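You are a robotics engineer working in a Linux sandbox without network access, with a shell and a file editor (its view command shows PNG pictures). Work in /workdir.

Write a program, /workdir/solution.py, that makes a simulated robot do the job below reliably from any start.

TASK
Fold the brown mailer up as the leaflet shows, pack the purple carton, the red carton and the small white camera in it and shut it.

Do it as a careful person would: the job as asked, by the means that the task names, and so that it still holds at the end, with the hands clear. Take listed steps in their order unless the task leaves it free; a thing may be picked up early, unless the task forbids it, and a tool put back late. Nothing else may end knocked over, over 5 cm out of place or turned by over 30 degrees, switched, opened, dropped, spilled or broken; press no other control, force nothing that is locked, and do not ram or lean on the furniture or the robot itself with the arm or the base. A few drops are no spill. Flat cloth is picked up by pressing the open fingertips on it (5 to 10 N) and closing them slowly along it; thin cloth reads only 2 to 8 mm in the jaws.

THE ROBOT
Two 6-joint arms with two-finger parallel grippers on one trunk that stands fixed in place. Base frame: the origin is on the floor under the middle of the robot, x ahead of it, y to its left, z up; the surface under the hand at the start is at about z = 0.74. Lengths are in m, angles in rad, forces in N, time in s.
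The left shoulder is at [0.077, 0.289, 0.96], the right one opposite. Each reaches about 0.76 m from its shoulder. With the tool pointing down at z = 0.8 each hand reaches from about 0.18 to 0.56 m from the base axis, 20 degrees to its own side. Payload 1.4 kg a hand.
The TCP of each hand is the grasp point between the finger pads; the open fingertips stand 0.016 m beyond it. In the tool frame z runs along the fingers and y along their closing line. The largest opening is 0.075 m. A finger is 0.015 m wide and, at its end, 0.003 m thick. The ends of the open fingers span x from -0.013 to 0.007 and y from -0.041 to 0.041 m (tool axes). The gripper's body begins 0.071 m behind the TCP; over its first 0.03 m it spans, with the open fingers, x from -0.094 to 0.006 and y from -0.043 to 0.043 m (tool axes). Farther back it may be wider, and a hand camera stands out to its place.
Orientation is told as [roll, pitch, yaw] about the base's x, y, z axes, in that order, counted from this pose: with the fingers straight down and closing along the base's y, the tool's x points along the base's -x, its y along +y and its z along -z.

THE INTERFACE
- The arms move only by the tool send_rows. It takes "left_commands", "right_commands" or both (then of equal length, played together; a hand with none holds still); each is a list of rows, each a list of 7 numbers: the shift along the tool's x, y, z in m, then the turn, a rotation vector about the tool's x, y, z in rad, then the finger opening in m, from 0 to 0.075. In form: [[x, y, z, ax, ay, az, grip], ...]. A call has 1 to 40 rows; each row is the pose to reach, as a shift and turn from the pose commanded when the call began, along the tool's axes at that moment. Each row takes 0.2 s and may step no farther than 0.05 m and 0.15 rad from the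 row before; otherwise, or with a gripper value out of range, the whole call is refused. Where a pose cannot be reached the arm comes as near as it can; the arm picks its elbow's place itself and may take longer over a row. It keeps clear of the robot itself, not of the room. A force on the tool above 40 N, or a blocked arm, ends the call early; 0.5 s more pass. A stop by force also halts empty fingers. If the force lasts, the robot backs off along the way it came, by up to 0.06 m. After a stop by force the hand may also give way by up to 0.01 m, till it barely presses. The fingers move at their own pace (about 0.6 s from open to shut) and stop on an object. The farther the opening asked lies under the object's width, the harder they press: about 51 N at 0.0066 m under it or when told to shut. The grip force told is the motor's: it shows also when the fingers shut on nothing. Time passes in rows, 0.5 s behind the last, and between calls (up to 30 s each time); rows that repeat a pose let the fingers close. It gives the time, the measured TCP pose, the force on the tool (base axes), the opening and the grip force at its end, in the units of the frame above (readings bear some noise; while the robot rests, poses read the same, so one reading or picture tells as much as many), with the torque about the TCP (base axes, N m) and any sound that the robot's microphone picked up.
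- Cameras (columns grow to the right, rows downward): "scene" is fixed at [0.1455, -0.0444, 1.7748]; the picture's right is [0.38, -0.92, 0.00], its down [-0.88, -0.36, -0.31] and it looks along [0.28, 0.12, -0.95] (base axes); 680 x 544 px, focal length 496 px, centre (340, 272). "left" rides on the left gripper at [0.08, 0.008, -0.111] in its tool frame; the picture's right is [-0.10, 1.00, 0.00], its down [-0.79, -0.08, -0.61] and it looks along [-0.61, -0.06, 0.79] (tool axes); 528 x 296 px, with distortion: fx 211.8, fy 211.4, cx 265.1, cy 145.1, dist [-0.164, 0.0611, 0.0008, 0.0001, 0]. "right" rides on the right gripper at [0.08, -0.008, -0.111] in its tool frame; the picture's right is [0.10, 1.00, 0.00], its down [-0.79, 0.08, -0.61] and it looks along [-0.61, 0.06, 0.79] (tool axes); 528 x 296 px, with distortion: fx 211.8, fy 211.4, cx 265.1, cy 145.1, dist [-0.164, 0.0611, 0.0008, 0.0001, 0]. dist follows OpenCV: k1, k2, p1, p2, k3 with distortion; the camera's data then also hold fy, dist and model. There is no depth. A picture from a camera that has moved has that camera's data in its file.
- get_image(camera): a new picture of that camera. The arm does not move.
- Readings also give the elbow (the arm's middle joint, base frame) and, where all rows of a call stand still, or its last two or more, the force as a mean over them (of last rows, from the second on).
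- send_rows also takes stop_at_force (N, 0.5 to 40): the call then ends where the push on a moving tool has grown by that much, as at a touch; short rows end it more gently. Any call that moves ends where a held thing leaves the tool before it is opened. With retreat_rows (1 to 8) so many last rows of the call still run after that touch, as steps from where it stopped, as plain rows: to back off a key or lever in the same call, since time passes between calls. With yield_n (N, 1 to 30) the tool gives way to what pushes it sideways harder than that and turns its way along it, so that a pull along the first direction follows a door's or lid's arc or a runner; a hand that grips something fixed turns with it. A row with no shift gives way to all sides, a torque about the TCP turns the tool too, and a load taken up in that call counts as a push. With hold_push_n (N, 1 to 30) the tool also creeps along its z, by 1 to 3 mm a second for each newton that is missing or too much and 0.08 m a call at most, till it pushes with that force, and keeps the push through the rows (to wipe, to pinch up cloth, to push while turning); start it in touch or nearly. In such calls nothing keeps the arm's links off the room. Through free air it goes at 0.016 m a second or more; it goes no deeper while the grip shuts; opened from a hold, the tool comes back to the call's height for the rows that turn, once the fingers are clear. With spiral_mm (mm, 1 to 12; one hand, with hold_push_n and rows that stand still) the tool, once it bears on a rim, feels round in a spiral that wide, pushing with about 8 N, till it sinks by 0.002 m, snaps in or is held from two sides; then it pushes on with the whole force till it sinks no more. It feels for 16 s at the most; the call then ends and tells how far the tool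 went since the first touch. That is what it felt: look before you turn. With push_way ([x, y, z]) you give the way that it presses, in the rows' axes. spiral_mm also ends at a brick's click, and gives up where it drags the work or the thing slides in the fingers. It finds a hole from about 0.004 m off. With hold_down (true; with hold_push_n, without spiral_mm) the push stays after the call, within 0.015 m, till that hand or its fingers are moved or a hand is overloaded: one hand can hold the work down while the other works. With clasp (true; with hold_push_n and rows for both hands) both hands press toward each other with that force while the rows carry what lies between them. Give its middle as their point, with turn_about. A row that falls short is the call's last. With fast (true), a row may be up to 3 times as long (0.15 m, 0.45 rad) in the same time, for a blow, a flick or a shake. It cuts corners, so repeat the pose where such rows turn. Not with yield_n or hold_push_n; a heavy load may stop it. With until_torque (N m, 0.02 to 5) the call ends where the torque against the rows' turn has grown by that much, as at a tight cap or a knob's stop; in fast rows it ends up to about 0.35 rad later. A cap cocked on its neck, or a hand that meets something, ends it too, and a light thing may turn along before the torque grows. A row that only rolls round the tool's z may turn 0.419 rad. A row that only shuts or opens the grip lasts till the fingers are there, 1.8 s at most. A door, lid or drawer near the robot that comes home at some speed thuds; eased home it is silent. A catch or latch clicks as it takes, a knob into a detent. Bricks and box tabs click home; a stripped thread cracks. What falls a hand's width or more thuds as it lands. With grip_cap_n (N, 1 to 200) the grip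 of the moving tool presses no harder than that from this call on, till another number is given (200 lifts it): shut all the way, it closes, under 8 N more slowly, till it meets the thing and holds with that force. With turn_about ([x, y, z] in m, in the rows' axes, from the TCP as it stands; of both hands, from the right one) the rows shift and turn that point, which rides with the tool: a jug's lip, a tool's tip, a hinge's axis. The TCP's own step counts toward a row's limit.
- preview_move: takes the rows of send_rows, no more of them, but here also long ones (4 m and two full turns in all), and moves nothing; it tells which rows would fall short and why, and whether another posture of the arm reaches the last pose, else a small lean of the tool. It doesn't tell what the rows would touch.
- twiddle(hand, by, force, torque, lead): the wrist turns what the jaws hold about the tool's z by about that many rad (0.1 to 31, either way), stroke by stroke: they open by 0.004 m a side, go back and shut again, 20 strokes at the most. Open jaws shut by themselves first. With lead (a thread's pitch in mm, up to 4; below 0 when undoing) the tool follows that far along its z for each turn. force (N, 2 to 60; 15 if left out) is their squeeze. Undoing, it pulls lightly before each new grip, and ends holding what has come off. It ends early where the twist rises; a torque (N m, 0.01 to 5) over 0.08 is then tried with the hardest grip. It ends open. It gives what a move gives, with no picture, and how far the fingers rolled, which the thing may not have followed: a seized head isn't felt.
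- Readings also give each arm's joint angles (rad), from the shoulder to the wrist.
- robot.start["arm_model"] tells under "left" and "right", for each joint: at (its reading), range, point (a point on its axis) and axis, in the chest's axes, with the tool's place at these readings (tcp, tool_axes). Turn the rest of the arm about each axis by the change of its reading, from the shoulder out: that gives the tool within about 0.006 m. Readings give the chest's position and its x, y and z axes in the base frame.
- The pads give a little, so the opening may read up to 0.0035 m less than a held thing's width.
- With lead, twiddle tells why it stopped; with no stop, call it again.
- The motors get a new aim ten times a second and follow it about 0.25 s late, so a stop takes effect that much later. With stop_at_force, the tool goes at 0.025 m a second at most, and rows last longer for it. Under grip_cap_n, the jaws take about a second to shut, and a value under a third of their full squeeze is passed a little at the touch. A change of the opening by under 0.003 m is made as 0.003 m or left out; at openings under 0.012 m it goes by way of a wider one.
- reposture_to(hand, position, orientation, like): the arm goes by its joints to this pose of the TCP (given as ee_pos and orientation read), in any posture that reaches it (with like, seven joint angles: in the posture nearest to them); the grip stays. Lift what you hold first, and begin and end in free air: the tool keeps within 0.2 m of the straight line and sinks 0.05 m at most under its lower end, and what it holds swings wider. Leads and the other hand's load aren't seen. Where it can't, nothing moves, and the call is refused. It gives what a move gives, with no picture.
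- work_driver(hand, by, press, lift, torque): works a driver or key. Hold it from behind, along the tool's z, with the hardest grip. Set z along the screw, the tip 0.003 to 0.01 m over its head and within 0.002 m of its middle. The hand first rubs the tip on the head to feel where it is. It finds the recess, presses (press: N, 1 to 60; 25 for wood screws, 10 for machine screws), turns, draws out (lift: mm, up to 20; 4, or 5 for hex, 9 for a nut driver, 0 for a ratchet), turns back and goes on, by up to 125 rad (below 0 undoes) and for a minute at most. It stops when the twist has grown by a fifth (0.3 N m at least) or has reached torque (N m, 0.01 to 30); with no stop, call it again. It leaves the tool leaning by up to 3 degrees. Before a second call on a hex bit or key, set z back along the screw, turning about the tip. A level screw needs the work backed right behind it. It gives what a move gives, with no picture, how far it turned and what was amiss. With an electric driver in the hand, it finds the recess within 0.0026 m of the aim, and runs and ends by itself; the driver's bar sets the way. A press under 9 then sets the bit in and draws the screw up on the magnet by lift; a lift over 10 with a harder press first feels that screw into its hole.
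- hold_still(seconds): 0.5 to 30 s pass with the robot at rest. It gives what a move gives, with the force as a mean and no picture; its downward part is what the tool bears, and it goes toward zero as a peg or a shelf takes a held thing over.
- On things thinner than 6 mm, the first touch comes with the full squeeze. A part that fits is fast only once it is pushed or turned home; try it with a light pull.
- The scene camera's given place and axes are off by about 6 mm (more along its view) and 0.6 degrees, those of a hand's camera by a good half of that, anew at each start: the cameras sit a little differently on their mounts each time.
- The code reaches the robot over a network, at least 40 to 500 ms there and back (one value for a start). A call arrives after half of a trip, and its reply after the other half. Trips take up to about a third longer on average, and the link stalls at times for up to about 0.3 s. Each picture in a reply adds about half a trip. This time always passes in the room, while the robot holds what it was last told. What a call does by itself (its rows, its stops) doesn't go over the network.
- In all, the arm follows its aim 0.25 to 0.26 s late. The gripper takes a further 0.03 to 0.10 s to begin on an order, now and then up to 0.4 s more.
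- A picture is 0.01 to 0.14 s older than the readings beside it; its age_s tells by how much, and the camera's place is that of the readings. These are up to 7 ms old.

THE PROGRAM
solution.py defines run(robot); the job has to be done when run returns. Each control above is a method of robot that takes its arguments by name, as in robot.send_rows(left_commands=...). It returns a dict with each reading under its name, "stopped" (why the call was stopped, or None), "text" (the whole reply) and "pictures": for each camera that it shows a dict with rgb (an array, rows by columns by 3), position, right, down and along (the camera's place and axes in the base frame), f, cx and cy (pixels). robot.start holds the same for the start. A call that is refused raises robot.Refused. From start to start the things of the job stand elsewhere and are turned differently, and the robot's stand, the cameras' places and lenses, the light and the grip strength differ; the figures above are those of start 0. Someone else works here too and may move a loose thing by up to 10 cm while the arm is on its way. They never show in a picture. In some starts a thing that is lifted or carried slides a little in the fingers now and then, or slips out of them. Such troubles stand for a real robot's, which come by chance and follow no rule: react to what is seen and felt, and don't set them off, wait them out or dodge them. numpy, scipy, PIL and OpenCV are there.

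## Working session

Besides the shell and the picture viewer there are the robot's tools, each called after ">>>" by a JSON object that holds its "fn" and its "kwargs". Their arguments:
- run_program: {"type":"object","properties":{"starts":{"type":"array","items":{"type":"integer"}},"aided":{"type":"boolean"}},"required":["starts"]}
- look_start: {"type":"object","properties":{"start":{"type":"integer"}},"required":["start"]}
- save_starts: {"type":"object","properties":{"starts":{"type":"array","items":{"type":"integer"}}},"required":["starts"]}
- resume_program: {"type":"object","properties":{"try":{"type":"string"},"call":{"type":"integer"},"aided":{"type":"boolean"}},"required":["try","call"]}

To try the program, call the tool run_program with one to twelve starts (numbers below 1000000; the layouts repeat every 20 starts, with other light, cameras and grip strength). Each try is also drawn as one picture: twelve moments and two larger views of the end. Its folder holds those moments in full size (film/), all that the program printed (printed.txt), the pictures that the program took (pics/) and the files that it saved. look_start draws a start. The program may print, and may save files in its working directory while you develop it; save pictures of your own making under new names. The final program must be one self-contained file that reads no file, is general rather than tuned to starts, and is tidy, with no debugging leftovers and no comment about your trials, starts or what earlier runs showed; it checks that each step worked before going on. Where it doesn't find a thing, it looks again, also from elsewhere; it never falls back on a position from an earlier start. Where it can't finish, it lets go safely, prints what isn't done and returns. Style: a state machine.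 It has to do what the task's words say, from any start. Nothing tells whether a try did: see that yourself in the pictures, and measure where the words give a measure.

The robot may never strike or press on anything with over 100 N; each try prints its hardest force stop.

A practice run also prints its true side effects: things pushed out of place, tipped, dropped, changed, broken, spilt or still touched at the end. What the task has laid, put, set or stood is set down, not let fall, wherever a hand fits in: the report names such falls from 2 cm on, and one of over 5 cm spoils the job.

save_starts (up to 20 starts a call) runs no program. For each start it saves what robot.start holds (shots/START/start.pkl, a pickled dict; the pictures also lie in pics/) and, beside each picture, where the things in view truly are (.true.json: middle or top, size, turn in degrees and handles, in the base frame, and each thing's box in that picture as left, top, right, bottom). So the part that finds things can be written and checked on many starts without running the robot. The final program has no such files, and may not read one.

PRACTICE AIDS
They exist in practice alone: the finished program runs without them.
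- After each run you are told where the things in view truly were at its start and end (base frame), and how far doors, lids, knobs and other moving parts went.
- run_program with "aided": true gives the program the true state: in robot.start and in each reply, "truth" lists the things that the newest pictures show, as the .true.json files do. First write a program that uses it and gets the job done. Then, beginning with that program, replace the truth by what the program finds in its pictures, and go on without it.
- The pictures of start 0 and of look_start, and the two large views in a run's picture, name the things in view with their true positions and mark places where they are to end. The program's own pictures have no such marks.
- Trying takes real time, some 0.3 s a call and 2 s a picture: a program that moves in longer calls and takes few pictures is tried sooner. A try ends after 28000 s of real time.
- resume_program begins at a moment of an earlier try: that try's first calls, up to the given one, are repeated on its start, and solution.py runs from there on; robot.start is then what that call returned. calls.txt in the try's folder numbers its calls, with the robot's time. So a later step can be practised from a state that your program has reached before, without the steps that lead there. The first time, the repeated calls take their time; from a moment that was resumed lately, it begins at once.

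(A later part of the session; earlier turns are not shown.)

View /workdir/tmp/a.png

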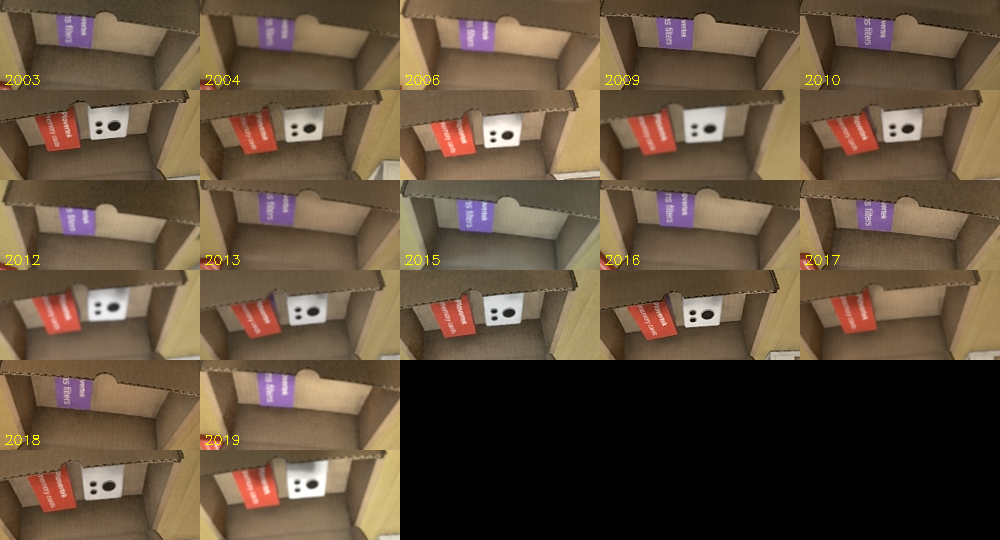

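```bash
cd /workdir; cat src/*.py > solution.py; python3 -m py_compile solution.py && echo ok; python3 -m pyflakes solution.py 2>/dev/null | head; grep -n "Counter\|product" solution.py | head; cat src/g_pack.py src/i_job.py
```

```text
ok
8:from collections import Counter
9:from itertools import product
129:CAMERA_ARM = np.array([*product((72, 102), (-20, 20), (-136, -106)), *product((0, 25, 50), (-12, 12), (-140, -125))]) * MM
643:    return place(*min(product((0, 6, 12), range(0, -17, -4), range(0, -17, -1)), key=cost))
783:    starts = best((np.r_[u, v, 0, 0, 0, turn, expected[6:]] for u, v, turn in product(shifts, shifts, turns)), 2.5, 1 + reach // 30)
803:CUBE = np.array(list(product((-0.5, 0.5), (-0.5, 0.5), (0, 1))))
1400:PALM = np.array([*product((-82, -44, -6), (-30, 30), [-85], [14]),
1415:        self.staged = Counter()     # how often each thing has been brought to each place beside the mailer
1456:        square = [(a, b) for a, b in product(np.linspace(-0.5, 0.5, 9), repeat=2) if max(abs(a), abs(b)) == 0.5]
1478:        suiting = list(product((0, 8, -8), (PITCH, PITCH + 6)))


# ---------------------------------------------------------------- packing

SOFT = 9        # N of grip for the things
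PITCH = 32      # the fingers' tilt while they hold a thing, which keeps the hand clear of the lid


BESIDE = Way((-30, 185, 118), (PITCH, 0, 0), 72)
SEEK = [Way((50, 185, 150), (25, 0, 0), 72), Way((20, 205, 150), (22, 0, -25), 72), BESIDE, Way((-50, 170, 150), (5, 10, 0), 72)]
ROUTE = [(-50, 175, 114), (-50, 14, 112), (2, 16, 102), (7, 20, 66), (7, 32, 52)]       # into the mailer, between its wings

# In mm: boxes round the open mailer's walls, wings and lid; how near the lane's middle other things stand, and how tall they are.
BULK = np.array([[(-64, -105, 0), (64, 105, 75)], [(-2, -100, 0), (66, 100, 188)], [(55, -92, 0), (95, 92, 260)]])
LANE_EDGE, CLUTTER = 265, 86
# Balls that fill out a finger and the rest of a hand: x, y, z in the tool's frame and radius.
FINGER = np.array([(0, 2, 10, 5), (0, 7, -25, 7), (-35, 7, -25, 7), (-4, 12, -58, 12), (-44, 12, -58, 12), (-84, 12, -62, 12)])
PALM = np.array([*product((-82, -44, -6), (-30, 30), [-85], [14]),
                 (88, 0, -121, 24), (40, 0, -132, 14), (-44, 0, -120, 33), (-44, 0, -170, 40), (-44, 0, -240, 48)])


def slanted(pitch, yaw, inward=0):
    """The tool's angles with the jaws turned by yaw and the fingers pitched about their closing line."""
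    return pitch * np.cos(yaw * DEG), inward - pitch * np.sin(yaw * DEG), yaw


class Packer(Folder):
    def __init__(self, robot):
        super().__init__(robot)
        self.held = None            # the grasp in which the working hand carries a thing
        self.handled = None         # where a thing was last dragged from or laid; if it lies there, dragging does no good
        self.missed = None          # where a thing was last found and then not made out by a closer look
        self.staged = Counter()     # how often each thing has been brought to each place beside the mailer

    def glance(self, hand, thing, near=None):
        """Look for a thing from where the hand is, near a place or else anywhere outside the mailer. Returns its pose and match."""
        xs, ys = np.arange(0.2, 0.76, 0.004), self.box[1, 3] + hand.sign * np.arange(-0.04, 0.42, 0.004)
        points = grid(xs, ys)
        allowed = (np.abs(carry(inverse(self.box), points)[..., :2]) > (0.07, 0.11)).any(axis=-1)
        if near is not None:
            allowed &= np.linalg.norm(points - near[:3, 3], axis=-1) < 0.04
        return search_thing(self.arms.look(hand.side), thing, xs, ys, allowed)

    def find(self, hand, thing):
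        """The pose of a thing, from one clear view of it or else from two that agree; None if it is not to be seen."""
        doubtful = []
        for way in SEEK:
            self.go({hand: [way]})
            place, match = self.glance(hand, thing)
            if match > 0.75:
                return place
            if match > 0.5:
                doubtful.append((match, place))
        agreeing = [(match, place) for match, place in doubtful if sum(apart(place, other) < 25 for _, other in doubtful) > 1]
        return max(agreeing, key=lambda option: option[0])[1] if agreeing else None

    def still_there(self, hand, thing, found):
        """A closer look: the pose of a thing if it lies still near where it was found, else None.

        The hand's shadow or what lies behind the thing can spoil this view, so a place at which it has been found again is trusted.
        """
        place = found
        for _ in range(3):
            before, (place, match) = place, self.glance(hand, thing, place)
            if match > 0.5 and apart(before, place) < 8:
                return place
            if match < 0.65 or apart(found, place) > 40:
                break
        missed, self.missed = self.missed, found
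        return found if missed is not None and apart(missed, found) < 12 else None

    def footprint(self, hand, thing, place):
        """Points round the foot of a thing, on the mailer and told for the left side, in mm."""
        square = [(a, b) for a, b in product(np.linspace(-0.5, 0.5, 9), repeat=2) if max(abs(a), abs(b)) == 0.5]
        return carry(inverse(self.box) @ place, np.pad(square, ((0, 0), (0, 1))) * thing.size * MM) / MM * (1, hand.sign, 1)

    def crowding(self, hand, ways, frame):
        """How much too near a hand comes to the mailer, to the shelf and to what may stand beside the lane that the blank took up."""
        total = 0
        for way in ways:
            target, opening, _ = way.within(frame, hand.sign)
            finger = FINGER + (0, opening / MM / 2, 0, 0)
            balls = np.vstack([PALM, finger, finger * (1, -1, 1, 1)])
            centres = carry(target, balls[:, :3] * MM)
            local = carry(inverse(self.box), centres)[:, None] / MM
            to_mailer = np.linalg.norm(local - np.clip(local, BULK[:, 0], BULK[:, 1]), axis=-1).min(axis=1)
            to_clutter = np.maximum(LANE_EDGE - hand.sign * (centres[:, 1] - self.lane) / MM, (centres[:, 2] - TABLE) / MM - CLUTTER)
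            total += (4, 1) @ np.maximum(balls[:, 3] + 3 - [to_mailer, to_clutter], 0).sum(axis=1) + 4 * max(10 - off_shelf(target) / MM, 0)
        return total

    def fits(self, hand, ways, frame):
        return not self.crowding(hand, ways, frame) and all(self.reaches(hand, way, frame) for way in ways)

    def choose_grasp(self, hand, thing, place, anyhow=False):
        """The best grasp for which there is room, if there is one, or anyhow the least crowded; and whether it suits packing."""
        suiting = list(product((0, 8, -8), (PITCH, PITCH + 6)))
        others = product((0, 8, -8, 16, -16), (PITCH, 38, 26, 20, 12, 4, 46))
        options = []
        for skew, pitch in suiting + sorted(others, key=lambda o: abs(o[0]) + abs(o[1] - PITCH) / 2):
            grasp = Way((0, 0, 2 + thing.size[2] / 4), slanted(pitch, skew), thing.size[1] + 22)
            ways = (grasp, grasp.back(30), grasp.back(65), grasp.back(90).up(30))
            options.append((self.crowding(hand, ways, place), ways, (skew, pitch) in suiting))
        for crowding, ways, suits in sorted(options, key=lambda option: option[0]):
            if (anyhow or not crowding) and all(self.reaches(hand, way, place) for way in ways):
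                return ways[0], suits
        return None, False

    def stage(self, hand, thing, now, ways=()):
        """The nearest place beside the mailer where a thing, turned about as it is now, can be grasped well and the ways have room."""
        v = (BULK[0, 1, 1] + LANE_EDGE + hand.sign * (self.lane - self.box[1, 3]) / MM) / 2
        places = {u: pose(carry(self.box, (u * MM, hand.sign * v * MM, 0)), now[:3, :3]) for u in (60, 25, -10, -45)}
        errors = [pose((shift * MM, 0, 0), rot_z(turn * DEG)) for shift, turn in product((-10, 6), (-8, 8))]

        def drawbacks(u):
            grasps, suits = zip(*(self.choose_grasp(hand, thing, places[u] @ error) for error in errors))
            in_vain = self.staged[thing, u] // 2
            return not self.fits(hand, ways, places[u]), in_vain, grasps.count(None), suits.count(False), apart(now, places[u])

        best = min(places, key=drawbacks)
        self.staged[thing, best] += 1
        return places[best]

    def on_mailer(self, hand, place):
        return carry(inverse(self.box), place[:3, 3])[:2] / MM * (1, hand.sign)

    def fingertip(self, hand, *tips):
        """The closed fingers at the first of these points that is well within reach, turned so that they have room."""
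        options = [(Way(tip, slanted(pitch, yaw, inward)), 3 * rank + abs(pitch - PITCH) / 8 + abs(yaw) / 20 + abs(inward) / 12)
                   for (rank, tip), pitch, yaw, inward in product(enumerate(tips), range(12, 53, 10), range(-54, 55, 18), range(-14, 29, 14))]
        for way, _ in sorted(options, key=lambda o: o[1] + self.crowding(hand, (o[0], o[0].back(40).up(60)), self.box)):
            if self.reaches(hand, way) and self.reaches(hand, way.back(40).up(60)):
                return way
        raise Trouble("a thing lies out of reach")

    def drag(self, hand, thing, place, goal):
        """Draw a thing sideways and then lengthways to a goal beside the mailer, with the closed fingers on its top."""
        (u, v), height = self.on_mailer(hand, place), thing.size[2] + 1
        top = self.fingertip(hand, (u, v, height), (u - thing.size[0] / 4, v, height))
        self.go({hand: [top.back(40).up(60), top.back(40).up(10)]}, grip_cap_n=200)
        now = self.still_there(hand, thing, place)
        if now is not None and np.linalg.norm(gap(place, now)[:2]) < 0.012:
            route = [top] + [self.fingertip(hand, (along - u + top.tip[0], goal[1], height)) for along in (u, goal[0])]
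            self.go({hand: [top.up(8), top, top._replace(push=-5 * UP)]}, 0.05)
            for start, end in zip(route, route[1:]):
                pull = np.subtract(end.tip, start.tip)
                push = 2.3 * pull / max(np.linalg.norm(pull), 10) - 5 * UP
                self.go({hand: [start._replace(push=push), end._replace(push=push)]}, 0.08)
            top = route[-1]
            self.go({hand: [top._replace(push=-5 * UP), top]}, 0.06)
        self.go({hand: [top.back(30).up(60)]})

    def take(self, hand, thing):
        """Pick a thing up, with a second look from just above it. Returns whether it is now held in a grasp that suits packing."""
        place = found = self.find(hand, thing)
        if found is None:
            raise Trouble(f"the {thing.name} is not to be seen")
        stuck = self.handled is not None and np.linalg.norm(gap(self.handled, found)[:2]) < 0.015
        grasp, suits = self.choose_grasp(hand, thing, found, stuck)
        if grasp:
            above = grasp.back(90).up(30)
            self.go({hand: [above, grasp.back(65)]}, frame=found)
            place = self.still_there(hand, thing, found)
            grasp, suits = (None, False) if place is None else self.choose_grasp(hand, thing, place, stuck)
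            if not grasp:
                self.go({hand: [above]}, frame=found)
        if place is None:
            return False
        if not grasp:
            self.handled = place
            self.drag(hand, thing, place, self.on_mailer(hand, self.stage(hand, thing, place)))
            return False
        self.go({hand: [grasp.back(40), grasp]}, 0.07, place)
        held = grasp._replace(opening=30)
        self.pinch(hand, held, SOFT, place)
        if not self.holds(hand, thing):
            self.go({hand: [grasp, grasp, grasp.back(90).up(30)]}, 0.12, place)
            return False
        self.held = held
        self.carry_along(hand, thing, [held.up(12), held.back(90).up(30) if suits else held.up(35)], 0.12, place)
        if not suits:
            self.lay_beside(hand, thing)
        return suits

    @staticmethod
    def holds(hand, thing):
        return -5 < hand.width / MM - thing.size[1] < 14

    def carry_along(self, hand, thing, ways, speed, frame):
        """Move with a thing that has to be between the jaws before and after."""
        if self.holds(hand, thing):
            self.go({hand: ways}, speed, frame, carrying=True)
        if not self.holds(hand, thing):
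            raise Trouble(f"the {thing.name} has slipped out of the fingers")

    def set_down(self, hand, spot, free, frame):
        self.go({hand: [spot, spot._replace(push=-3 * UP)]}, 0.04, frame)
        self.held = None
        self.go({hand: [spot, free, free]}, 0.06, frame)

    def lay_beside(self, hand, thing):
        """Set the held thing down, square to the mailer, where it can be grasped well."""
        spot = self.held._replace(angles=(np.hypot(*self.held.angles[:2]), 0, 0))
        free = spot._replace(opening=thing.size[1] + 16)
        place = self.stage(hand, thing, pose(hand.pose[:3, 3], self.box[:3, :3]), (free, free.back(30).up(90)))
        self.carry_along(hand, thing, [spot.up(35), spot.up(10)], 0.12, place)
        self.set_down(hand, spot, free, place)
        self.handled = place
        self.go({hand: [free.back(30).up(90)]}, frame=place)

    def put_in(self, hand, thing):
        """Carry the held thing into the mailer and set it down."""
        spot = self.held._replace(tip=(*ROUTE[-1][:2], self.held.tip[2] + thing.floor), angles=(np.hypot(*self.held.angles[:2]), 0, 0))
        self.carry_along(hand, thing, [spot._replace(tip=tip) for tip in ROUTE], 0.15, self.box)
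        free = spot._replace(opening=thing.size[1] + 8)
        self.set_down(hand, spot, free, self.box)
        self.go({hand: [free._replace(tip=tip) for tip in ROUTE[::-1]]}, 0.15)

    def put_back(self, hand, thing):
        """Take a thing that is still in the fingers out of the mailer's way and lay it down."""
        if self.held and self.holds(hand, thing):
            self.back_off(hand, self.held.opening * MM)
            self.carry_along(hand, thing, [self.held._replace(tip=ROUTE[0])], 0.15, self.box)
            self.lay_beside(hand, thing)
        self.held = None

    def lies_inside(self, hand, thing):
        """Whether a thing's colour covers enough of the part of the mailer's inside that shows from the front."""
        self.go({hand: [FROM_FRONT]})
        view = self.arms.look(hand.side)
        self.go({hand: [LOOK]})
        ground = grid(np.arange(0.34, 0.6, 0.01), self.box[1, 3] + np.arange(-0.26, 0.26, 0.01))
        inside = carry(self.box, np.array(list(product(range(0, 52, 2), range(-80, 81, 2), [thing.floor + thing.size[2]]))) * MM)
        on_card = thing._replace(yellow=np.subtract(thing.yellow, 0.2))     # card is that much paler than the table
        return sample(likeness(view, on_card, ground), view.project(inside)).sum() > 200


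# ---------------------------------------------------------------- the job

FILLING_X = 0.405
SHUTTING = on_table(0.4, -0.005, 0)
ATTEMPTS = 12


class Recovery(NamedTuple):
    """What follows when a state has failed."""

    state: str              # the one to go on with
    panels: tuple = ()      # whose angles have to be seen anew
    holding: bool = False   # whether the hand that holds the mailer stays
< truncated lines 261-289 >
...None     # the hands, in the order in which their sides are folded
        self.clamp_shift = -1.0             # mm by which the jaws favour the back ear when they take both
        self.locked = set()                 # the hands whose side is locked
        self.waiting = list(THINGS)
        self.attempt = 0                    # how often the present state has been tried before
        self.failed = None

    def angle(self, panel):
        """The angle at which a panel, of the working hand's side if there are two, was last seen."""
        return self.angles.get(self.full_name(panel), 0)

    def full_name(self, panel):
        return panel if panel in PANELS else f"{self.worker.side} {panel}"

    def check(self, panel, *also):
        """Look at the mailer with the working hand, and return the angle of a panel."""
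        self.see(self.worker, self.full_name(panel), also=also)
        return self.angle(panel)

    def locate(self):
        """find the flat mailer"""
        for hand in self.both:
            self.arms.anchor(hand)
        self.box = None
        self.go({hand: [OVERVIEWS[self.attempt % len(OVERVIEWS)]] for hand in self.both}, frame=ROOM)
        sightings = self.sight()
        if len(sightings) < 2:
            return self.locate
        self.box = calibrate(self.both, sightings, blank_in(sightings[0]))
        self.go({self.left: [((380, 60, 160), (22, 0, 0), 75)], self.right: [((380, 150, 160), (22, 0, 0), 75)]},
                frame=on_table(0, self.box[1, 3], 0))
        ahead = self.sight()
        if len(ahead) < 2 or max(apart(self.box, blank_in(sighting)) for sighting in ahead) > 25:
            return self.locate
        self.box = calibrate(self.both, sightings + ahead, self.box)
        for view, place, _ in sightings + ahead:
            view.place = self.box @ place
        left, right = (free_beside(view, self.box) for view, *_ in sightings)
        self.lane = self.box[1, 3] + np.clip((left - right) / 2 + 0.004, -0.025, 0.025)     # what stands on the right is the taller
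        self.bench = choose_place(ahead[0][0], self.box, self.lane)
        return self.square

    def square(self):
        """draw the flat mailer to where both hands can work on it"""
        self.go({hand: [self.towing().up(90)] for hand in self.both})
        sightings = self.sight()
        if not sightings:
            return self.locate
        before, self.box = self.box, blank_in(min(sightings, key=lambda sighting: np.trace(sighting[2])))
        if apart(before, self.box) > 35:
            return self.square
        if apart(self.box, self.bench) < 6 + 1.5 * self.attempt:
            return self.survey
        target = self.box @ nudge(1.15 * gap(self.box, self.bench))     # the fingertips creep over the card
        if abs(gap(self.box, self.bench)[5]) > 3 * DEG:     # the lid only goes ahead once it is lined up
            target[0, 3] = min(self.box[0, 3] + 0.02, self.bench[0, 3] - 0.04)
        self.slide(target)
        return self.square

    def survey(self):
        """calibrate the hands on the flat mailer"""
        sightings, frame = [], self.box
        for way in SURVEY:
            self.go({hand: [way] for hand in self.both}, frame=frame)
            sightings += self.sight()
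            if {view.hand for view, *_ in sightings} != set(self.both):
                return self.locate
            self.box = calibrate(self.both, sightings, self.box)
        agreeing = [sighting for sighting in sightings if apart(self.box, blank_in(sighting)) < 8]
        if len(agreeing) < 9:
            return self.survey
        self.box = calibrate(self.both, agreeing, self.box)
        if apart(self.box, self.bench) > 25:
            return self.square
        self.lane += self.box[1, 3] - frame[1, 3]
        return self.hold_flat

    def hold_flat(self):
        """hold the flat mailer down"""
        self.first, self.second = sorted(self.both, key=lambda hand: np.linalg.norm(
            carry(self.box, (0.114, 0.1 * hand.sign, 0)) - hand.chain.points[0]))     # the first reaches its back ear more easily
        self.pin(self.second, PIN_FLAT)
        if self.see(self.worker) < 15:
            return self.crease_side
        self.unpin(self.pinned)
        self.pinned = None
        return self.square

    def crease_side(self):
        """break in the crease of a side flap while there is room for it"""
        self.go({self.worker: [((-10, 245, 90), (24, 7, 0), 75, 1)]})
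        raised = self.prise(self.worker, self.side_flap(self.worker, 12))      # pressing needs room behind the hand
        self.angles[self.full_name("inner")] = 14 * raised
        self.see(self.worker)
        if not raised:
            return self.crease_side
        return self.front_wall if self.worker is self.first else self.front_ear

    def front_wall(self):
        """stand the front wall up"""
        turning = Way((-80, 120, 130), (15, 15, -50), 30)
        self.go({self.worker: [turning, ((-110, 105, 90), (4, 16, -90), 75, -1)]})
        if self.angle("front") > 8 or self.prise(self.worker, FRONT_WALL):
            self.turn_over(self.worker, FRONT_WALL, 138, 10)
        self.go({self.worker: [turning]})
        return self.front_ear if self.check("front", FROM_SIDE) > 70 else self.front_wall

    def front_ear(self):
        """fold a front ear in"""
        self.go({self.worker: [((-70, 145, 120), (6, 0, 0), 36)]})
        self.fold_front_ear(self.worker, min(168 + 5 * self.attempt, 178))
        return self.make_room if self.check("front ear") > 86 - self.attempt else self.front_ear

    def make_room(self):
        """push the things away from the edge of a back ear"""
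        hand = self.worker
        for thing in THINGS:
            place = self.find(hand, thing) if thing.side == hand.side else None
            if place is not None:
                rim = self.footprint(hand, thing, place)
                inner = rim[np.abs(rim[:, 0] - 95) < 30, 1].min(initial=999)
                if inner < 184 - 2 * self.attempt:
                    self.drag(hand, thing, place, self.on_mailer(hand, place) + (0, 191 - inner))
                    return self.make_room
        return self.back_ear

    def back_ear(self):
        """fold a back ear in"""
        self.go({self.worker: [((20, 160, 120), (15, 7, 0), 50, 1), ((80, 165, 90), (20, 7, 0), 50, 1)]})
        for _ in range(1 + self.attempt if self.angle("back ear") < 8 else 0):
            self.flick(self.worker, BACK_EAR)
        self.turn_over(self.worker, BACK_EAR, 170, 3.5)
        if self.check("back ear") < 86 - self.attempt:
            return self.back_ear
        return self.change_hands if self.worker is self.first else self.hold_floor

    def change_hands(self):
        """hold the mailer with the other hand"""
        self.pin(self.first, PIN_EARS)
        self.see(self.worker)
        return self.crease_side

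    def hold_floor(self):
        """hold the mailer clear of its back wall"""
        self.pin(self.second, PIN_WALLS, PRESS + 5)
        self.see(self.worker)
        return self.back_wall

    def back_wall(self):
        """stand the back wall up"""
        before = self.pinned
        self.go({self.first: [((95, 110, 110), (16, 0, 0), 36)]})
        self.hold(self.first, self.raise_back_wall(self.first))
        self.unpin(before)
        self.angles["lid"] = 0
        if self.check("back", FROM_SIDE) < 82:
            self.pinned = None
            raise Trouble("the back wall has slipped out of the fingers")
        return self.clamp

    def clamp(self):
        """set the front wall upright and hold both walls by their ears"""
        before = self.pinned
        self.hold(self.second, self.clamp_ears(self.second, self.clamp_shift))
        self.leave_ear(before)
        return self.walls_held

    def walls_held(self):
        """keep the front and back walls upright"""
        self.see(self.worker, "front", "back", also=[FROM_SIDE])
        for wall, least, shift in (("back", 84, 2.5), ("front", max(87 - self.attempt, 85), -2.5)):
            if self.angle(wall) < least:
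                self.clamp_shift = float(np.clip(self.clamp_shift + shift, -6, 4))
                raise Trouble(f"the ear of the {wall} wall is not held")
        return self.ears_in

    def ears_in(self):
        """turn in an ear that would keep a side flap down"""
        if self.worker in self.creased:
            return self.move_out if len(self.locked) == 2 else self.side_over
        ears = ("front ear", "back ear")
        self.see(self.worker, *map(self.full_name, ears), also=[FROM_SIDE])
        ear = min(ears, key=self.angle)
        if self.angle(ear) > 85 - 2 * self.attempt + 10 * (self.failed == self.side_up):
            return self.side_up
        self.push_ear_in(self.worker, ear)
        return self.ears_in if self.locked else self.walls_held

    def side_up(self):
        """raise a side flap"""
        self.go({self.worker: [((-10, 160, 120), (24, 7, 0), 60, 1), ((-10, 245, 90), (24, 7, 0), 60, 1)]})
        self.lift_side(self.worker)
        return self.side_over

    def side_over(self):
        """roll a side wall over the ears"""
        self.arms.clicks = 0
        self.roll_side(self.worker)
        return self.side_lock

    def side_lock(self):
        """lock a side wall in its slots"""
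        before, harder = self.pinned, self.attempt % 2
        if not self.lock_side(self.worker, 24 + 3 * harder, 10 + 4 * harder if self.worker is self.first else 0):
            if harder:
                raise Trouble(f"the tabs of the {self.worker.side} side do not click in")
            return self.side_lock
        self.locked.add(self.worker)
        self.angles.update({self.full_name(panel): 90 for panel in ("outer", "top", "inner")})
        self.hold(self.worker, on_side(17)._replace(grip=0))
        self.let_go(before)
        self.go({self.worker: [LOOK]})
        return self.ears_in

    def move_out(self):
        """move the folded mailer to where there is room to fill it"""
        pinned, self.pinned = self.pinned, None
        eased = pinned.way._replace(push=-2 * UP, twist=(0, 0, 0))
        self.go({pinned.hand: [eased]}, 0.06, pinned.frame)
        self.box = on_table(FILLING_X, np.clip(SHUTTING[1, 3], self.lane - 0.02, self.lane + 0.02), 0)
        self.go({pinned.hand: [eased]}, 0.05, rest=2)
        self.let_go(pinned)
        self.see(pinned.hand)
        return self.wing

    def wing(self):
        """fold a wing of the lid"""
        holder = self.other(self.worker)
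        self.hold_wall(holder)
        self.see(self.worker)
        self.fold_wing(self.worker, min(170 + 3 * self.attempt, 176))
        self.leave_wall(holder)
        if self.check("wing", FROM_FRONT) < 85:
            return self.wing
        self.worker = holder
        return self.wing if self.angle("wing") < 85 else self.pick

    def pick(self):
        """pick up a thing that is to be packed"""
        thing = self.waiting[0]
        self.worker = self.arms.hands[thing.side]
        self.go({hand: [BESIDE] for hand in self.both})
        return self.place if self.take(self.worker, thing) else self.pick

    def place(self):
        """lay a thing in the mailer"""
        idle = self.other(self.worker)
        self.see(idle)
        self.go({idle: [BESIDE]})
        self.put_in(self.worker, self.waiting[0])
        self.see(self.worker)
        return self.count_in

    def count_in(self):
        """see a thing lie in the mailer"""
        if self.lies_inside(self.worker, self.waiting[0]):
            self.waiting.pop(0)
        return self.pick if self.waiting else self.centre

    def centre(self):
        """bring the mailer to where both hands reach its lid"""
        if apart(self.box, SHUTTING) < 24 + 2 * self.attempt:
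            return self.shut
        hand = self.left if self.box[1, 3] > 0 else self.right
        self.go({hand: [BESIDE] for hand in self.both})
        self.bring(hand, SHUTTING)
        self.see(hand)
        return self.centre

    def shut(self):
        """shut the lid"""
        self.worker = self.left
        self.go({hand: [BESIDE] for hand in self.both})
        self.tuck_in(self.left, self.right)
        self.angles.update(lid=90, tuck=90)
        return self.inspect

    def inspect(self):
        """keep the lid shut"""
        self.go({hand: [LOOK] for hand in self.both})
        lid = self.check("lid", FROM_SIDE)
        if lid > max(88 - 2 * self.attempt, 84):
            return None
        if lid < 62:
            self.angles["tuck"] = 45
            return self.centre
        self.go({self.right: [self.on_lid(lid)[0].up(60), self.on_lid(lid, 0, 10)[0]]})
        self.press_lid(self.right, lid)
        return self.inspect

    def recover(self):
        """get the hands clear and see how the mailer stands"""
        recovery = RECOVERIES[self.failed.__name__]
        if recovery.holding and self.pinned:
            self.go({self.pinned.hand: [self.pinned.way]}, 0.06, self.pinned.frame)
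            self.back_off(self.worker)
        else:
            self.release()
        if recovery.panels:
            self.see(self.worker, *map(self.full_name, recovery.panels), also=[FROM_SIDE])
        elif recovery.state != "locate":
            self.see(self.worker)
        return getattr(self, recovery.state)

    def release(self):
        """Set down what is carried, let go of the mailer and raise both hands."""
        if self.waiting:
            self.put_back(self.worker, self.waiting[0])
        self.pinned = None
        for hand in (self.worker, self.other(self.worker)):
            self.back_off(hand)

    def give_up(self, state):
        folded = all(self.angles.get(side + " wing", 0) > 80 for side in SIDES)
        undone = ["fold the mailer up"] * (not folded) + [f"pack the {thing.name}" for thing in self.waiting] + ["shut the lid"]
        print(f"It has not been possible to {state.__doc__}. Not done: {', '.join(undone)}.")
        try:
            self.release()
        except Trouble as trouble:
            print(f"The hands are not clear: {trouble}.")

    def step(self, state):
        """Carry out one state and return the next."""
        try:
            return state()
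        except (Trouble, np.linalg.LinAlgError, self.arms.robot.Refused) as trouble:
            print(f"While trying to {state.__doc__}: {trouble}.")
            if state != self.recover:
                self.failed = state
            return self.recover

    def run(self, state):
        visits = Counter()
        while state:
            key = (state, self.worker, len(self.waiting))
            self.attempt = visits[key]
            visits[key] += 1
            if self.attempt == ATTEMPTS:
                return self.give_up(self.failed if state == self.recover else state)
            state = self.step(state)
        print("The mailer is folded up, packed and shut.")


def run(robot):
    job = Job(robot)
    job.run(job.locate)
```

>>> {"fn": "run_program", "kwargs": {"starts": [3000,3001,3002,3005,3007,3008,3011,3014,3016,3017,3003,3009]}}

```text
start 3000: the program ran to its end; ended at 984 s after 620 calls; force stops 0; side effects: none; picture: runs/111_start3000/film.png
truly, at the start (base frame, m): brown mailer middle [0.294, 0.017, 0.741], turned -92.0 degrees; purple carton middle [0.467, -0.181, 0.748], turned -108.0 degrees; brown mailer inside top [0.298, 0.017, 0.743], turned -92.0 degrees; red carton middle [0.598, -0.184, 0.748], turned -71.0 degrees; small white camera middle [0.474, 0.261, 0.754], turned -71.0 degrees; brown mailer left back ear middle [0.394, 0.142, 0.741], turned to 0.0 degrees (shut 90.0, open 0.0); brown mailer left outer wall middle [0.299, 0.156, 0.741], turned to 0.0 degrees (shut 90.0, open 0.0); brown mailer left wall top middle [0.3, 0.195, 0.741], turned to 0.0 degrees (shut 90.0, open 0.0); brown mailer left inner wall middle [0.301, 0.233, 0.741], turned to 0.0 degrees (shut 90.0, open 0.0); folded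 red t-shirt middle [0.303, -0.358, 0.771], turned -89.0 degrees; brown mailer left lid wing middle [0.491, 0.13, 0.741], turned to 0.0 degrees (shut 90.0, open 0.0); travel bottle middle [0.445, -0.386, 0.782], turned -90.0 degrees; brown mailer back wall middle [0.391, 0.014, 0.741], turned to -0.0 degrees (shut 90.0, open 0.0); brown mailer left front ear middle [0.203, 0.148, 0.741], turned to -0.0 degrees (shut 90.0, open 0.0); folded yellow t-shirt middle [0.301, -0.355, 0.75], turned -91.0 degrees; travel bottle middle [0.503, -0.386, 0.782], turned -65.0 degrees
truly, at the end (base frame, m): brown mailer right wall top middle [0.396, -0.103, 0.813], turned to 87.7 degrees (shut 90.0, open 0.0); brown mailer left wall top middle [0.404, 0.097, 0.813], turned to 88.5 degrees (shut 90.0, open 0.0); brown mailer right front ear middle [0.362, -0.101, 0.776], turned to 89.5 degrees (shut 90.0, open 0.0); brown mailer right outer wall middle [0.396, -0.106, 0.777], turned to 89.6 degrees (shut 90.0, open 0.0); brown mailer right lid wing middle [0.397, -0.094, 0.784], turned to 92.4 degrees (shut 90.0, open 0.0); brown mailer right inner wall middle [0.396, -0.099, 0.778], turned to 91.7 degrees (shut 90.0, open 0.0); brown mailer left outer wall middle [0.404, 0.101, 0.777], turned to 89.6 degrees (shut 90.0, open 0.0); brown mailer left lid wing middle [0.405, 0.088, 0.784], turned to 91.8 degrees (shut 90.0, open 0.0); brown mailer left inner wall middle [0.404, 0.094, 0.778], turned to 90.9 degrees (shut 90.0, open 0.0); brown mailer lid middle [0.4, -0.003, 0.81], turned to 91.2 degrees (shut 90.0, open 0.0); travel bottle middle [0.445, -0.27, 0.782], turned -115.0 degrees; brown mailer front wall middle [0.338, 0.0, 0.777], turned to 89.3 degrees (shut 90.0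, open 0.0); brown mailer tuck flap middle [0.341, 0.0, 0.776], turned to 88.5 degrees (shut 90.0, open 0.0); brown mailer back wall middle [0.461, -0.005, 0.777], turned to 91.0 degrees (shut 90.0, open 0.0); travel bottle middle [0.503, -0.27, 0.782], turned -90.0 degrees; travel bottle middle [0.445, -0.328, 0.782], turned -65.0 degrees
truly, parts that move: brown mailer left back ear turns from 90 (shut) to 0 (open) degrees: 0 at the start, 0 to 172 on the way, 89.6 at the end; brown mailer left outer wall turns from 90 (shut) to 0 (open) degrees: 0 at the start, -0.5 to 90.5 on the way, 89.6 at the end; brown mailer left wall top turns from 90 (shut) to 0 (open) degrees: 0 at the start, -0.6 to 91 on the way, 88.5 at the end; brown mailer left inner wall turns from 90 (shut) to 0 (open) degrees: 0 at the start, 0 to 133.3 on the way, 90.9 at the end; brown mailer left lid wing turns from 90 (shut) to 0 (open) degrees: 0 at the start, -5.6 to 172 on the way, 91.8 at the end; brown mailer back wall turns from 90 (shut) to 0 (open) degrees: -0 at the start, -0 to 92.2 on the way, 91 at the end; brown mailer left front ear turns from 90 (shut) to 0 (open) degrees: -0 at the start, -5 to 165 on the way, 89.5 at the end; brown mailer right outer wall turns from 90 (shut) to 0 (open) degrees: 0 at the start, -1.8 to 90.4 on the way, 89.6 at the end
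While trying to keep the front and back walls upright: the ear of the front wall is not held.
The mailer is folded up, packed and shut.

start 3001: the program ran to its end; ended at 808 s after 512 calls; force stops 0; side effects: none; picture: runs/111_start3001/film.png
truly, at the start (base frame, m): brown mailer middle [0.402, 0.128, 0.741], turned -86.0 degrees; purple carton middle [0.52, -0.095, 0.748], turned -90.0 degrees; brown mailer inside top [0.406, 0.128, 0.743], turned -86.0 degrees; red carton middle [0.621, -0.086, 0.748], turned -74.0 degrees; small white camera middle [0.539, 0.371, 0.754], turned -100.0 degrees; brown mailer left outer wall middle [0.392, 0.267, 0.741], turned to 0.0 degrees (shut 90.0, open 0.0); brown mailer left wall top middle [0.389, 0.305, 0.741], turned to 0.0 degrees (shut 90.0, open 0.0); brown mailer left front ear middle [0.297, 0.248, 0.741], turned to -0.0 degrees (shut 90.0, open 0.0); brown mailer left inner wall middle [0.386, 0.344, 0.741], turned to 0.0 degrees (shut 90.0, open 0.0); brown mailer left back ear middle [0.488, 0.262, 0.741], turned to 0.0 degrees (shut 90.0, open 0.0); brown mailer front wall middle [0.306, 0.121, 0.741], turned to 0.0 degrees (shut 90.0, open 0.0); folded red t-shirt middle [0.353, -0.258, 0.771], turned -89.0 degrees; brown mailer back wall middle [0.499, 0.135, 0.741], turned to -0.0 degrees (shut 90.0, open 0.0); folded yellow t-shirt middle [0.351, -0.255, 0.75], turned -91.0 degrees; brown mailer left lid wing middle [0.586, 0.261, 0.741], turned to 0.0 degrees (shut 90.0, open 0.0); travel bottle middle [0.495, -0.286, 0.782], turned -90.0 degrees
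truly, at the end (base frame, m): brown mailer right wall top middle [0.395, -0.1, 0.813], turned to 88.5 degrees (shut 90.0, open 0.0); brown mailer left wall top middle [0.405, 0.1, 0.813], turned to 90.1 degrees (shut 90.0, open 0.0); brown mailer right front ear middle [0.36, -0.098, 0.776], turned to 89.5 degrees (shut 90.0, open 0.0); brown mailer right outer wall middle [0.394, -0.103, 0.777], turned to 89.6 degrees (shut 90.0, open 0.0); brown mailer right lid wing middle [0.396, -0.091, 0.784], turned to 92.6 degrees (shut 90.0, open 0.0); brown mailer left outer wall middle [0.405, 0.104, 0.777], turned to 89.6 degrees (shut 90.0, open 0.0); brown mailer left lid wing middle [0.405, 0.09, 0.784], turned to 93.8 degrees (shut 90.0, open 0.0); brown mailer right inner wall middle [0.395, -0.096, 0.778], turned to 90.9 degrees (shut 90.0, open 0.0); brown mailer left inner wall middle [0.405, 0.096, 0.778], turned to 89.4 degrees (shut 90.0, open 0.0); folded red t-shirt middle [0.353, -0.258, 0.771], turned -89.0 degrees; folded yellow t-shirt middle [0.351, -0.255, 0.75], turned -91.0 degrees; brown mailer lid middle [0.4, 0.0, 0.81], turned to 91.2 degrees (shut 90.0, open 0.0); travel bottle middle [0.495, -0.17, 0.782], turned -115.0 degrees; brown mailer front wall middle [0.338, 0.003, 0.777], turned to 89.3 degrees (shut 90.0, open 0.0); brown mailer tuck flap middle [0.341, 0.003, 0.776], turned to 88.5 degrees (shut 90.0, open 0.0); travel bottle middle [0.495, -0.228, 0.782], turned -65.0 degrees
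truly, parts that move: brown mailer left outer wall turns from 90 (shut) to 0 (open) degrees: 0 at the start, -0.5 to 90.6 on the way, 89.6 at the end; brown mailer left wall top turns from 90 (shut) to 0 (open) degrees: 0 at the start, -0.9 to 92.9 on the way, 90.1 at the end; brown mailer left front ear turns from 90 (shut) to 0 (open) degrees: -0 at the start, -10.8 to 163.9 on the way, 89.5 at the end; brown mailer left inner wall turns from 90 (shut) to 0 (open) degrees: 0 at the start, 0 to 120.3 on the way, 89.4 at the end; brown mailer left back ear turns from 90 (shut) to 0 (open) degrees: 0 at the start, 0 to 172 on the way, 89.6 at the end; brown mailer front wall turns from 90 (shut) to 0 (open) degrees: 0 at the start, 0 to 140.2 on the way, 89.3 at the end; brown mailer back wall turns from 90 (shut) to 0 (open) degrees: -0 at the start, -0 to 92.2 on the way, 91 at the end; brown mailer left lid wing turns from 90 (shut) to 0 (open) degrees: 0 at the start, -6.3 to 172 on the way, 93.8 at the end
The mailer is folded up, packed and shut.

start 3002: the program ran to its end; ended at 857 s after 555 calls; force stops 0; side effects: none; picture: runs/111_start3002/film.png
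truly, at the start (base frame, m): brown mailer middle [0.278, 0.034, 0.741], turned -96.0 degrees; purple carton middle [0.461, -0.183, 0.748], turned -97.0 degrees; brown mailer inside top [0.281, 0.034, 0.743], turned -96.0 degrees; red carton middle [0.568, -0.168, 0.748], turned -104.0 degrees; small white camera middle [0.47, 0.239, 0.754], turned -75.0 degrees; brown mailer left outer wall middle [0.293, 0.173, 0.741], turned to 0.0 degrees (shut 90.0, open 0.0); brown mailer left wall top middle [0.297, 0.211, 0.741], turned to 0.0 degrees (shut 90.0, open 0.0); brown mailer left back ear middle [0.387, 0.15, 0.741], turned to 0.0 degrees (shut 90.0, open 0.0); brown mailer left inner wall middle [0.302, 0.249, 0.741], turned to 0.0 degrees (shut 90.0, open 0.0); brown mailer left front ear middle [0.197, 0.172, 0.741], turned to -0.0 degrees (shut 90.0, open 0.0); folded red t-shirt middle [0.303, -0.358, 0.771], turned -89.0 degrees; brown mailer back wall middle [0.374, 0.024, 0.741], turned to -0.0 degrees (shut 90.0, open 0.0); travel bottle middle [0.445, -0.386, 0.782], turned -90.0 degrees; brown mailer front wall middle [0.181, 0.045, 0.741], turned to 0.0 degrees (shut 90.0, open 0.0); folded yellow t-shirt middle [0.301, -0.355, 0.75], turned -91.0 degrees; brown mailer left lid wing middle [0.482, 0.131, 0.741], turned to 0.0 degrees (shut 90.0, open 0.0)
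truly, at the end (base frame, m): brown mailer middle [0.403, -0.001, 0.741], turned -93.0 degrees; brown mailer right wall top middle [0.397, -0.101, 0.813], turned to 89.4 degrees (shut 90.0, open 0.0); brown mailer left wall top middle [0.409, 0.099, 0.813], turned to 89.4 degrees (shut 90.0, open 0.0); brown mailer right outer wall middle [0.397, -0.104, 0.777], turned to 89.6 degrees (shut 90.0, open 0.0); brown mailer right lid wing middle [0.399, -0.092, 0.784], turned to 92.0 degrees (shut 90.0, open 0.0); brown mailer right inner wall middle [0.397, -0.097, 0.778], turned to 90.1 degrees (shut 90.0, open 0.0); brown mailer left outer wall middle [0.41, 0.102, 0.777], turned to 89.6 degrees (shut 90.0, open 0.0); brown mailer left lid wing middle [0.41, 0.089, 0.784], turned to 93.2 degrees (shut 90.0, open 0.0); brown mailer left inner wall middle [0.409, 0.095, 0.778], turned to 90.0 degrees (shut 90.0, open 0.0); brown mailer lid middle [0.404, -0.001, 0.81], turned to 91.2 degrees (shut 90.0, open 0.0); brown mailer front wall middle [0.341, 0.003, 0.777], turned to 89.3 degrees (shut 90.0, open 0.0); brown mailer tuck flap middle [0.344, 0.003, 0.776], turned to 88.4 degrees (shut 90.0, open 0.0); travel bottle middle [0.445, -0.27, 0.782], turned -115.0 degrees; brown mailer back wall middle [0.464, -0.005, 0.777], turned to 91.0 degrees (shut 90.0, open 0.0); travel bottle middle [0.503, -0.27, 0.782], turned -90.0 degrees; travel bottle middle [0.445, -0.328, 0.782], turned -65.0 degrees
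truly, parts that move: brown mailer left outer wall turns from 90 (shut) to 0 (open) degrees: 0 at the start, 0 to 90.4 on the way, 89.6 at the end; brown mailer left wall top turns from 90 (shut) to 0 (open) degrees: 0 at the start, -2.5 to 98 on the way, 89.4 at the end; brown mailer left back ear turns from 90 (shut) to 0 (open) degrees: 0 at the start, 0 to 172 on the way, 89.6 at the end; brown mailer left inner wall turns from 90 (shut) to 0 (open) degrees: 0 at the start, 0 to 109.9 on the way, 90 at the end; brown mailer left front ear turns from 90 (shut) to 0 (open) degrees: -0 at the start, -6.5 to 164.9 on the way, 89.5 at the end; brown mailer back wall turns from 90 (shut) to 0 (open) degrees: -0 at the start, -0 to 92.3 on the way, 91 at the end; brown mailer front wall turns from 90 (shut) to 0 (open) degrees: 0 at the start, 0 to 138.1 on the way, 89.3 at the end; brown mailer left lid wing turns from 90 (shut) to 0 (open) degrees: 0 at the start, -1.4 to 172 on the way, 93.2 at the end
The mailer is folded up, packed and shut.

start 3005: the program ran to its end; ended at 736 s after 504 calls; force stops 0; side effects: none; picture: runs/111_start3005/film.png
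truly, at the start (base frame, m): brown mailer middle [0.325, -0.016, 0.741], turned -83.0 degrees; purple carton middle [0.483, -0.228, 0.748], turned -103.0 degrees; brown mailer inside top [0.329, -0.016, 0.743], turned -83.0 degrees; red carton middle [0.621, -0.241, 0.748], turned -83.0 degrees; small white camera middle [0.533, 0.232, 0.754], turned -87.0 degrees; brown mailer right inner wall middle [0.353, -0.231, 0.741], turned to 0.0 degrees (shut 90.0, open 0.0); brown mailer right wall top middle [0.348, -0.193, 0.741], turned to 0.0 degrees (shut 90.0, open 0.0); brown mailer left outer wall middle [0.308, 0.121, 0.741], turned to 0.0 degrees (shut 90.0, open 0.0); brown mailer right outer wall middle [0.343, -0.154, 0.741], turned to 0.0 degrees (shut 90.0, open 0.0); brown mailer left wall top middle [0.303, 0.16, 0.741], turned to 0.0 degrees (shut 90.0, open 0.0); brown mailer left back ear middle [0.404, 0.122, 0.741], turned to 0.0 degrees (shut 90.0, open 0.0); brown mailer right front ear middle [0.247, -0.155, 0.741], turned to -0.0 degrees (shut 90.0, open 0.0); brown mailer left front ear middle [0.214, 0.098, 0.741], turned to -0.0 degrees (shut 90.0, open 0.0); brown mailer back wall middle [0.422, -0.004, 0.741], turned to -0.0 degrees (shut 90.0, open 0.0); brown mailer left inner wall middle [0.298, 0.198, 0.741], turned to 0.0 degrees (shut 90.0, open 0.0); brown mailer front wall middle [0.229, -0.029, 0.741], turned to 0.0 degrees (shut 90.0, open 0.0)
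truly, at the end (base frame, m): brown mailer right wall top middle [0.394, -0.101, 0.813], turned to 90.2 degrees (shut 90.0, open 0.0); brown mailer left wall top middle [0.405, 0.099, 0.813], turned to 88.9 degrees (shut 90.0, open 0.0); brown mailer right front ear middle [0.36, -0.099, 0.776], turned to 89.5 degrees (shut 90.0, open 0.0); brown mailer right outer wall middle [0.394, -0.104, 0.777], turned to 89.6 degrees (shut 90.0, open 0.0); brown mailer right lid wing middle [0.396, -0.092, 0.784], turned to 92.3 degrees (shut 90.0, open 0.0); brown mailer left outer wall middle [0.405, 0.103, 0.777], turned to 89.6 degrees (shut 90.0, open 0.0); brown mailer left lid wing middle [0.406, 0.092, 0.784], turned to 89.2 degrees (shut 90.0, open 0.0); brown mailer right inner wall middle [0.395, -0.097, 0.778], turned to 89.2 degrees (shut 90.0, open 0.0); brown mailer left inner wall middle [0.405, 0.096, 0.778], turned to 90.5 degrees (shut 90.0, open 0.0); brown mailer lid middle [0.4, -0.001, 0.81], turned to 91.2 degrees (shut 90.0, open 0.0); brown mailer front wall middle [0.338, 0.003, 0.777], turned to 89.3 degrees (shut 90.0, open 0.0); brown mailer tuck flap middle [0.341, 0.002, 0.776], turned to 88.5 degrees (shut 90.0, open 0.0); brown mailer back wall middle [0.46, -0.004, 0.777], turned to 91.1 degrees (shut 90.0, open 0.0); travel bottle middle [0.495, -0.32, 0.782], turned -115.0 degrees; teal t-shirt middle [0.374, 0.393, 0.775], its own corners (two of the hem, then the upper outer ends) [[0.367, 0.466, 0.746], [0.351, 0.438, 0.745], [0.39, 0.334, 0.748], [0.334, 0.489, 0.745]], the middle of its top edge [0.39, 0.442, 0.788], 20% lying open; laundry tray middle [0.355, 0.4, 0.751], turned -90.0 degrees
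truly, parts that move: brown mailer right inner wall turns from 90 (shut) to 0 (open) degrees: 0 at the start, 0 to 110.6 on the way, 89.2 at the end; brown mailer right wall top turns from 90 (shut) to 0 (open) degrees: 0 at the start, -0.6 to 92.8 on the way, 90.2 at the end; brown mailer left outer wall turns from 90 (shut) to 0 (open) degrees: 0 at the start, 0 to 90.4 on the way, 89.6 at the end; brown mailer right outer wall turns from 90 (shut) to 0 (open) degrees: 0 at the start, -2.1 to 90.5 on the way, 89.6 at the end; brown mailer left wall top turns from 90 (shut) to 0 (open) degrees: 0 at the start, -0.7 to 98 on the way, 88.9 at the end; brown mailer left back ear turns from 90 (shut) to 0 (open) degrees: 0 at the start, 0 to 172 on the way, 89.6 at the end; brown mailer right front ear turns from 90 (shut) to 0 (open) degrees: -0 at the start, -9.1 to 163.7 on the way, 89.5 at the end; brown mailer left front ear turns from 90 (shut) to 0 (open) degrees: -0 at the start, -9.1 to 164.8 on the way, 89.5 at the end
The mailer is folded up, packed and shut.

start 3007: the program ran to its end; ended at 894 s after 478 calls; force stops 0; side effects: none; picture: runs/111_start3007/film.png
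truly, at the start (base frame, m): brown mailer middle [0.314, -0.009, 0.741], turned -104.0 degrees; purple carton middle [0.52, -0.245, 0.748], turned -90.0 degrees; brown mailer inside top [0.318, -0.01, 0.743], turned -104.0 degrees; red carton middle [0.638, -0.212, 0.748], turned -94.0 degrees; small white camera middle [0.527, 0.215, 0.754], turned -93.0 degrees; brown mailer right back ear middle [0.376, -0.156, 0.741], turned to 0.0 degrees (shut 90.0, open 0.0); brown mailer right wall top middle [0.271, -0.182, 0.741], turned to 0.0 degrees (shut 90.0, open 0.0); brown mailer right inner wall middle [0.261, -0.219, 0.741], turned to 0.0 degrees (shut 90.0, open 0.0); brown mailer right outer wall middle [0.28, -0.144, 0.741], turned to 0.0 degrees (shut 90.0, open 0.0); brown mailer right lid wing middle [0.472, -0.171, 0.741], turned to 0.0 degrees (shut 90.0, open 0.0); travel bottle middle [0.495, -0.32, 0.782], turned -115.0 degrees; brown mailer right front ear middle [0.19, -0.11, 0.741], turned to -0.0 degrees (shut 90.0, open 0.0); brown mailer left front ear middle [0.252, 0.138, 0.741], turned to -0.0 degrees (shut 90.0, open 0.0); folded red t-shirt middle [0.353, -0.408, 0.771], turned -89.0 degrees; brown mailer back wall middle [0.408, -0.033, 0.741], turned to -0.0 degrees (shut 90.0, open 0.0); brown mailer front wall middle [0.22, 0.014, 0.741], turned to 0.0 degrees (shut 90.0, open 0.0)
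truly, at the end (base frame, m): brown mailer right wall top middle [0.39, -0.109, 0.812], turned to 90.9 degrees (shut 90.0, open 0.0); brown mailer left wall top middle [0.404, 0.091, 0.813], turned to 88.9 degrees (shut 90.0, open 0.0); brown mailer right front ear middle [0.356, -0.107, 0.776], turned to 89.6 degrees (shut 90.0, open 0.0); brown mailer right outer wall middle [0.39, -0.112, 0.777], turned to 89.6 degrees (shut 90.0, open 0.0); brown mailer right lid wing middle [0.392, -0.099, 0.784], turned to 94.4 degrees (shut 90.0, open 0.0); brown mailer right inner wall middle [0.391, -0.105, 0.777], turned to 88.5 degrees (shut 90.0, open 0.0); brown mailer left outer wall middle [0.404, 0.094, 0.777], turned to 89.6 degrees (shut 90.0, open 0.0); brown mailer left lid wing middle [0.405, 0.083, 0.784], turned to 89.5 degrees (shut 90.0, open 0.0); brown mailer left inner wall middle [0.404, 0.087, 0.778], turned to 90.5 degrees (shut 90.0, open 0.0); brown mailer lid middle [0.398, -0.009, 0.81], turned to 91.2 degrees (shut 90.0, open 0.0); brown mailer front wall middle [0.336, -0.005, 0.777], turned to 89.4 degrees (shut 90.0, open 0.0); brown mailer tuck flap middle [0.339, -0.005, 0.776], turned to 88.4 degrees (shut 90.0, open 0.0); brown mailer back wall middle [0.458, -0.013, 0.777], turned to 91.0 degrees (shut 90.0, open 0.0); travel bottle middle [0.495, -0.32, 0.782], turned -115.0 degrees; teal t-shirt middle [0.374, 0.393, 0.775], its own corners (two of the hem, then the upper outer ends) [[0.367, 0.466, 0.746], [0.351, 0.438, 0.745], [0.39, 0.334, 0.748], [0.334, 0.489, 0.745]], the middle of its top edge [0.39, 0.442, 0.788], 20% lying open; folded red t-shirt middle [0.353, -0.408, 0.771], turned -89.0 degrees
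truly, parts that move: brown mailer right back ear turns from 90 (shut) to 0 (open) degrees: 0 at the start, 0 to 172 on the way, 89.6 at the end; brown mailer right wall top turns from 90 (shut) to 0 (open) degrees: 0 at the start, -0.5 to 92.8 on the way, 90.9 at the end; brown mailer right inner wall turns from 90 (shut) to 0 (open) degrees: 0 at the start, 0 to 113.1 on the way, 88.5 at the end; brown mailer right outer wall turns from 90 (shut) to 0 (open) degrees: 0 at the start, -2.1 to 90.5 on the way, 89.6 at the end; brown mailer right lid wing turns from 90 (shut) to 0 (open) degrees: 0 at the start, -4.1 to 172 on the way, 94.4 at the end; brown mailer right front ear turns from 90 (shut) to 0 (open) degrees: -0 at the start, -11.3 to 163.4 on the way, 89.6 at the end; brown mailer left front ear turns from 90 (shut) to 0 (open) degrees: -0 at the start, -11.3 to 164.6 on the way, 89.5 at the end; brown mailer back wall turns from 90 (shut) to 0 (open) degrees: -0 at the start, -0 to 92.2 on the way, 91 at the end
The mailer is folded up, packed and shut.

start 3008: the program ran to its end; ended at 868 s after 475 calls; force stops 0; side effects: none; picture: runs/111_start3008/film.png
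truly, at the start (base frame, m): brown mailer middle [0.334, 0.05, 0.741], turned -90.0 degrees; purple carton middle [0.536, -0.157, 0.748], turned -86.0 degrees; brown mailer inside top [0.338, 0.05, 0.743], turned -90.0 degrees; red carton middle [0.661, -0.133, 0.748], turned -118.0 degrees; small white camera middle [0.477, 0.287, 0.754], turned -95.0 degrees; brown mailer left outer wall middle [0.333, 0.189, 0.741], turned to 0.0 degrees (shut 90.0, open 0.0); brown mailer left front ear middle [0.237, 0.177, 0.741], turned to -0.0 degrees (shut 90.0, open 0.0); brown mailer left wall top middle [0.333, 0.228, 0.741], turned to 0.0 degrees (shut 90.0, open 0.0); folded red t-shirt middle [0.353, -0.308, 0.771], turned -89.0 degrees; brown mailer left inner wall middle [0.332, 0.266, 0.741], turned to 0.0 degrees (shut 90.0, open 0.0); folded yellow t-shirt middle [0.351, -0.305, 0.75], turned -91.0 degrees; brown mailer front wall middle [0.237, 0.049, 0.741], turned to 0.0 degrees (shut 90.0, open 0.0); brown mailer left back ear middle [0.429, 0.178, 0.741], turned to 0.0 degrees (shut 90.0, open 0.0); travel bottle middle [0.495, -0.336, 0.782], turned -90.0 degrees; brown mailer back wall middle [0.431, 0.05, 0.741], turned to -0.0 degrees (shut 90.0, open 0.0); travel bottle middle [0.553, -0.336, 0.782], turned -65.0 degrees
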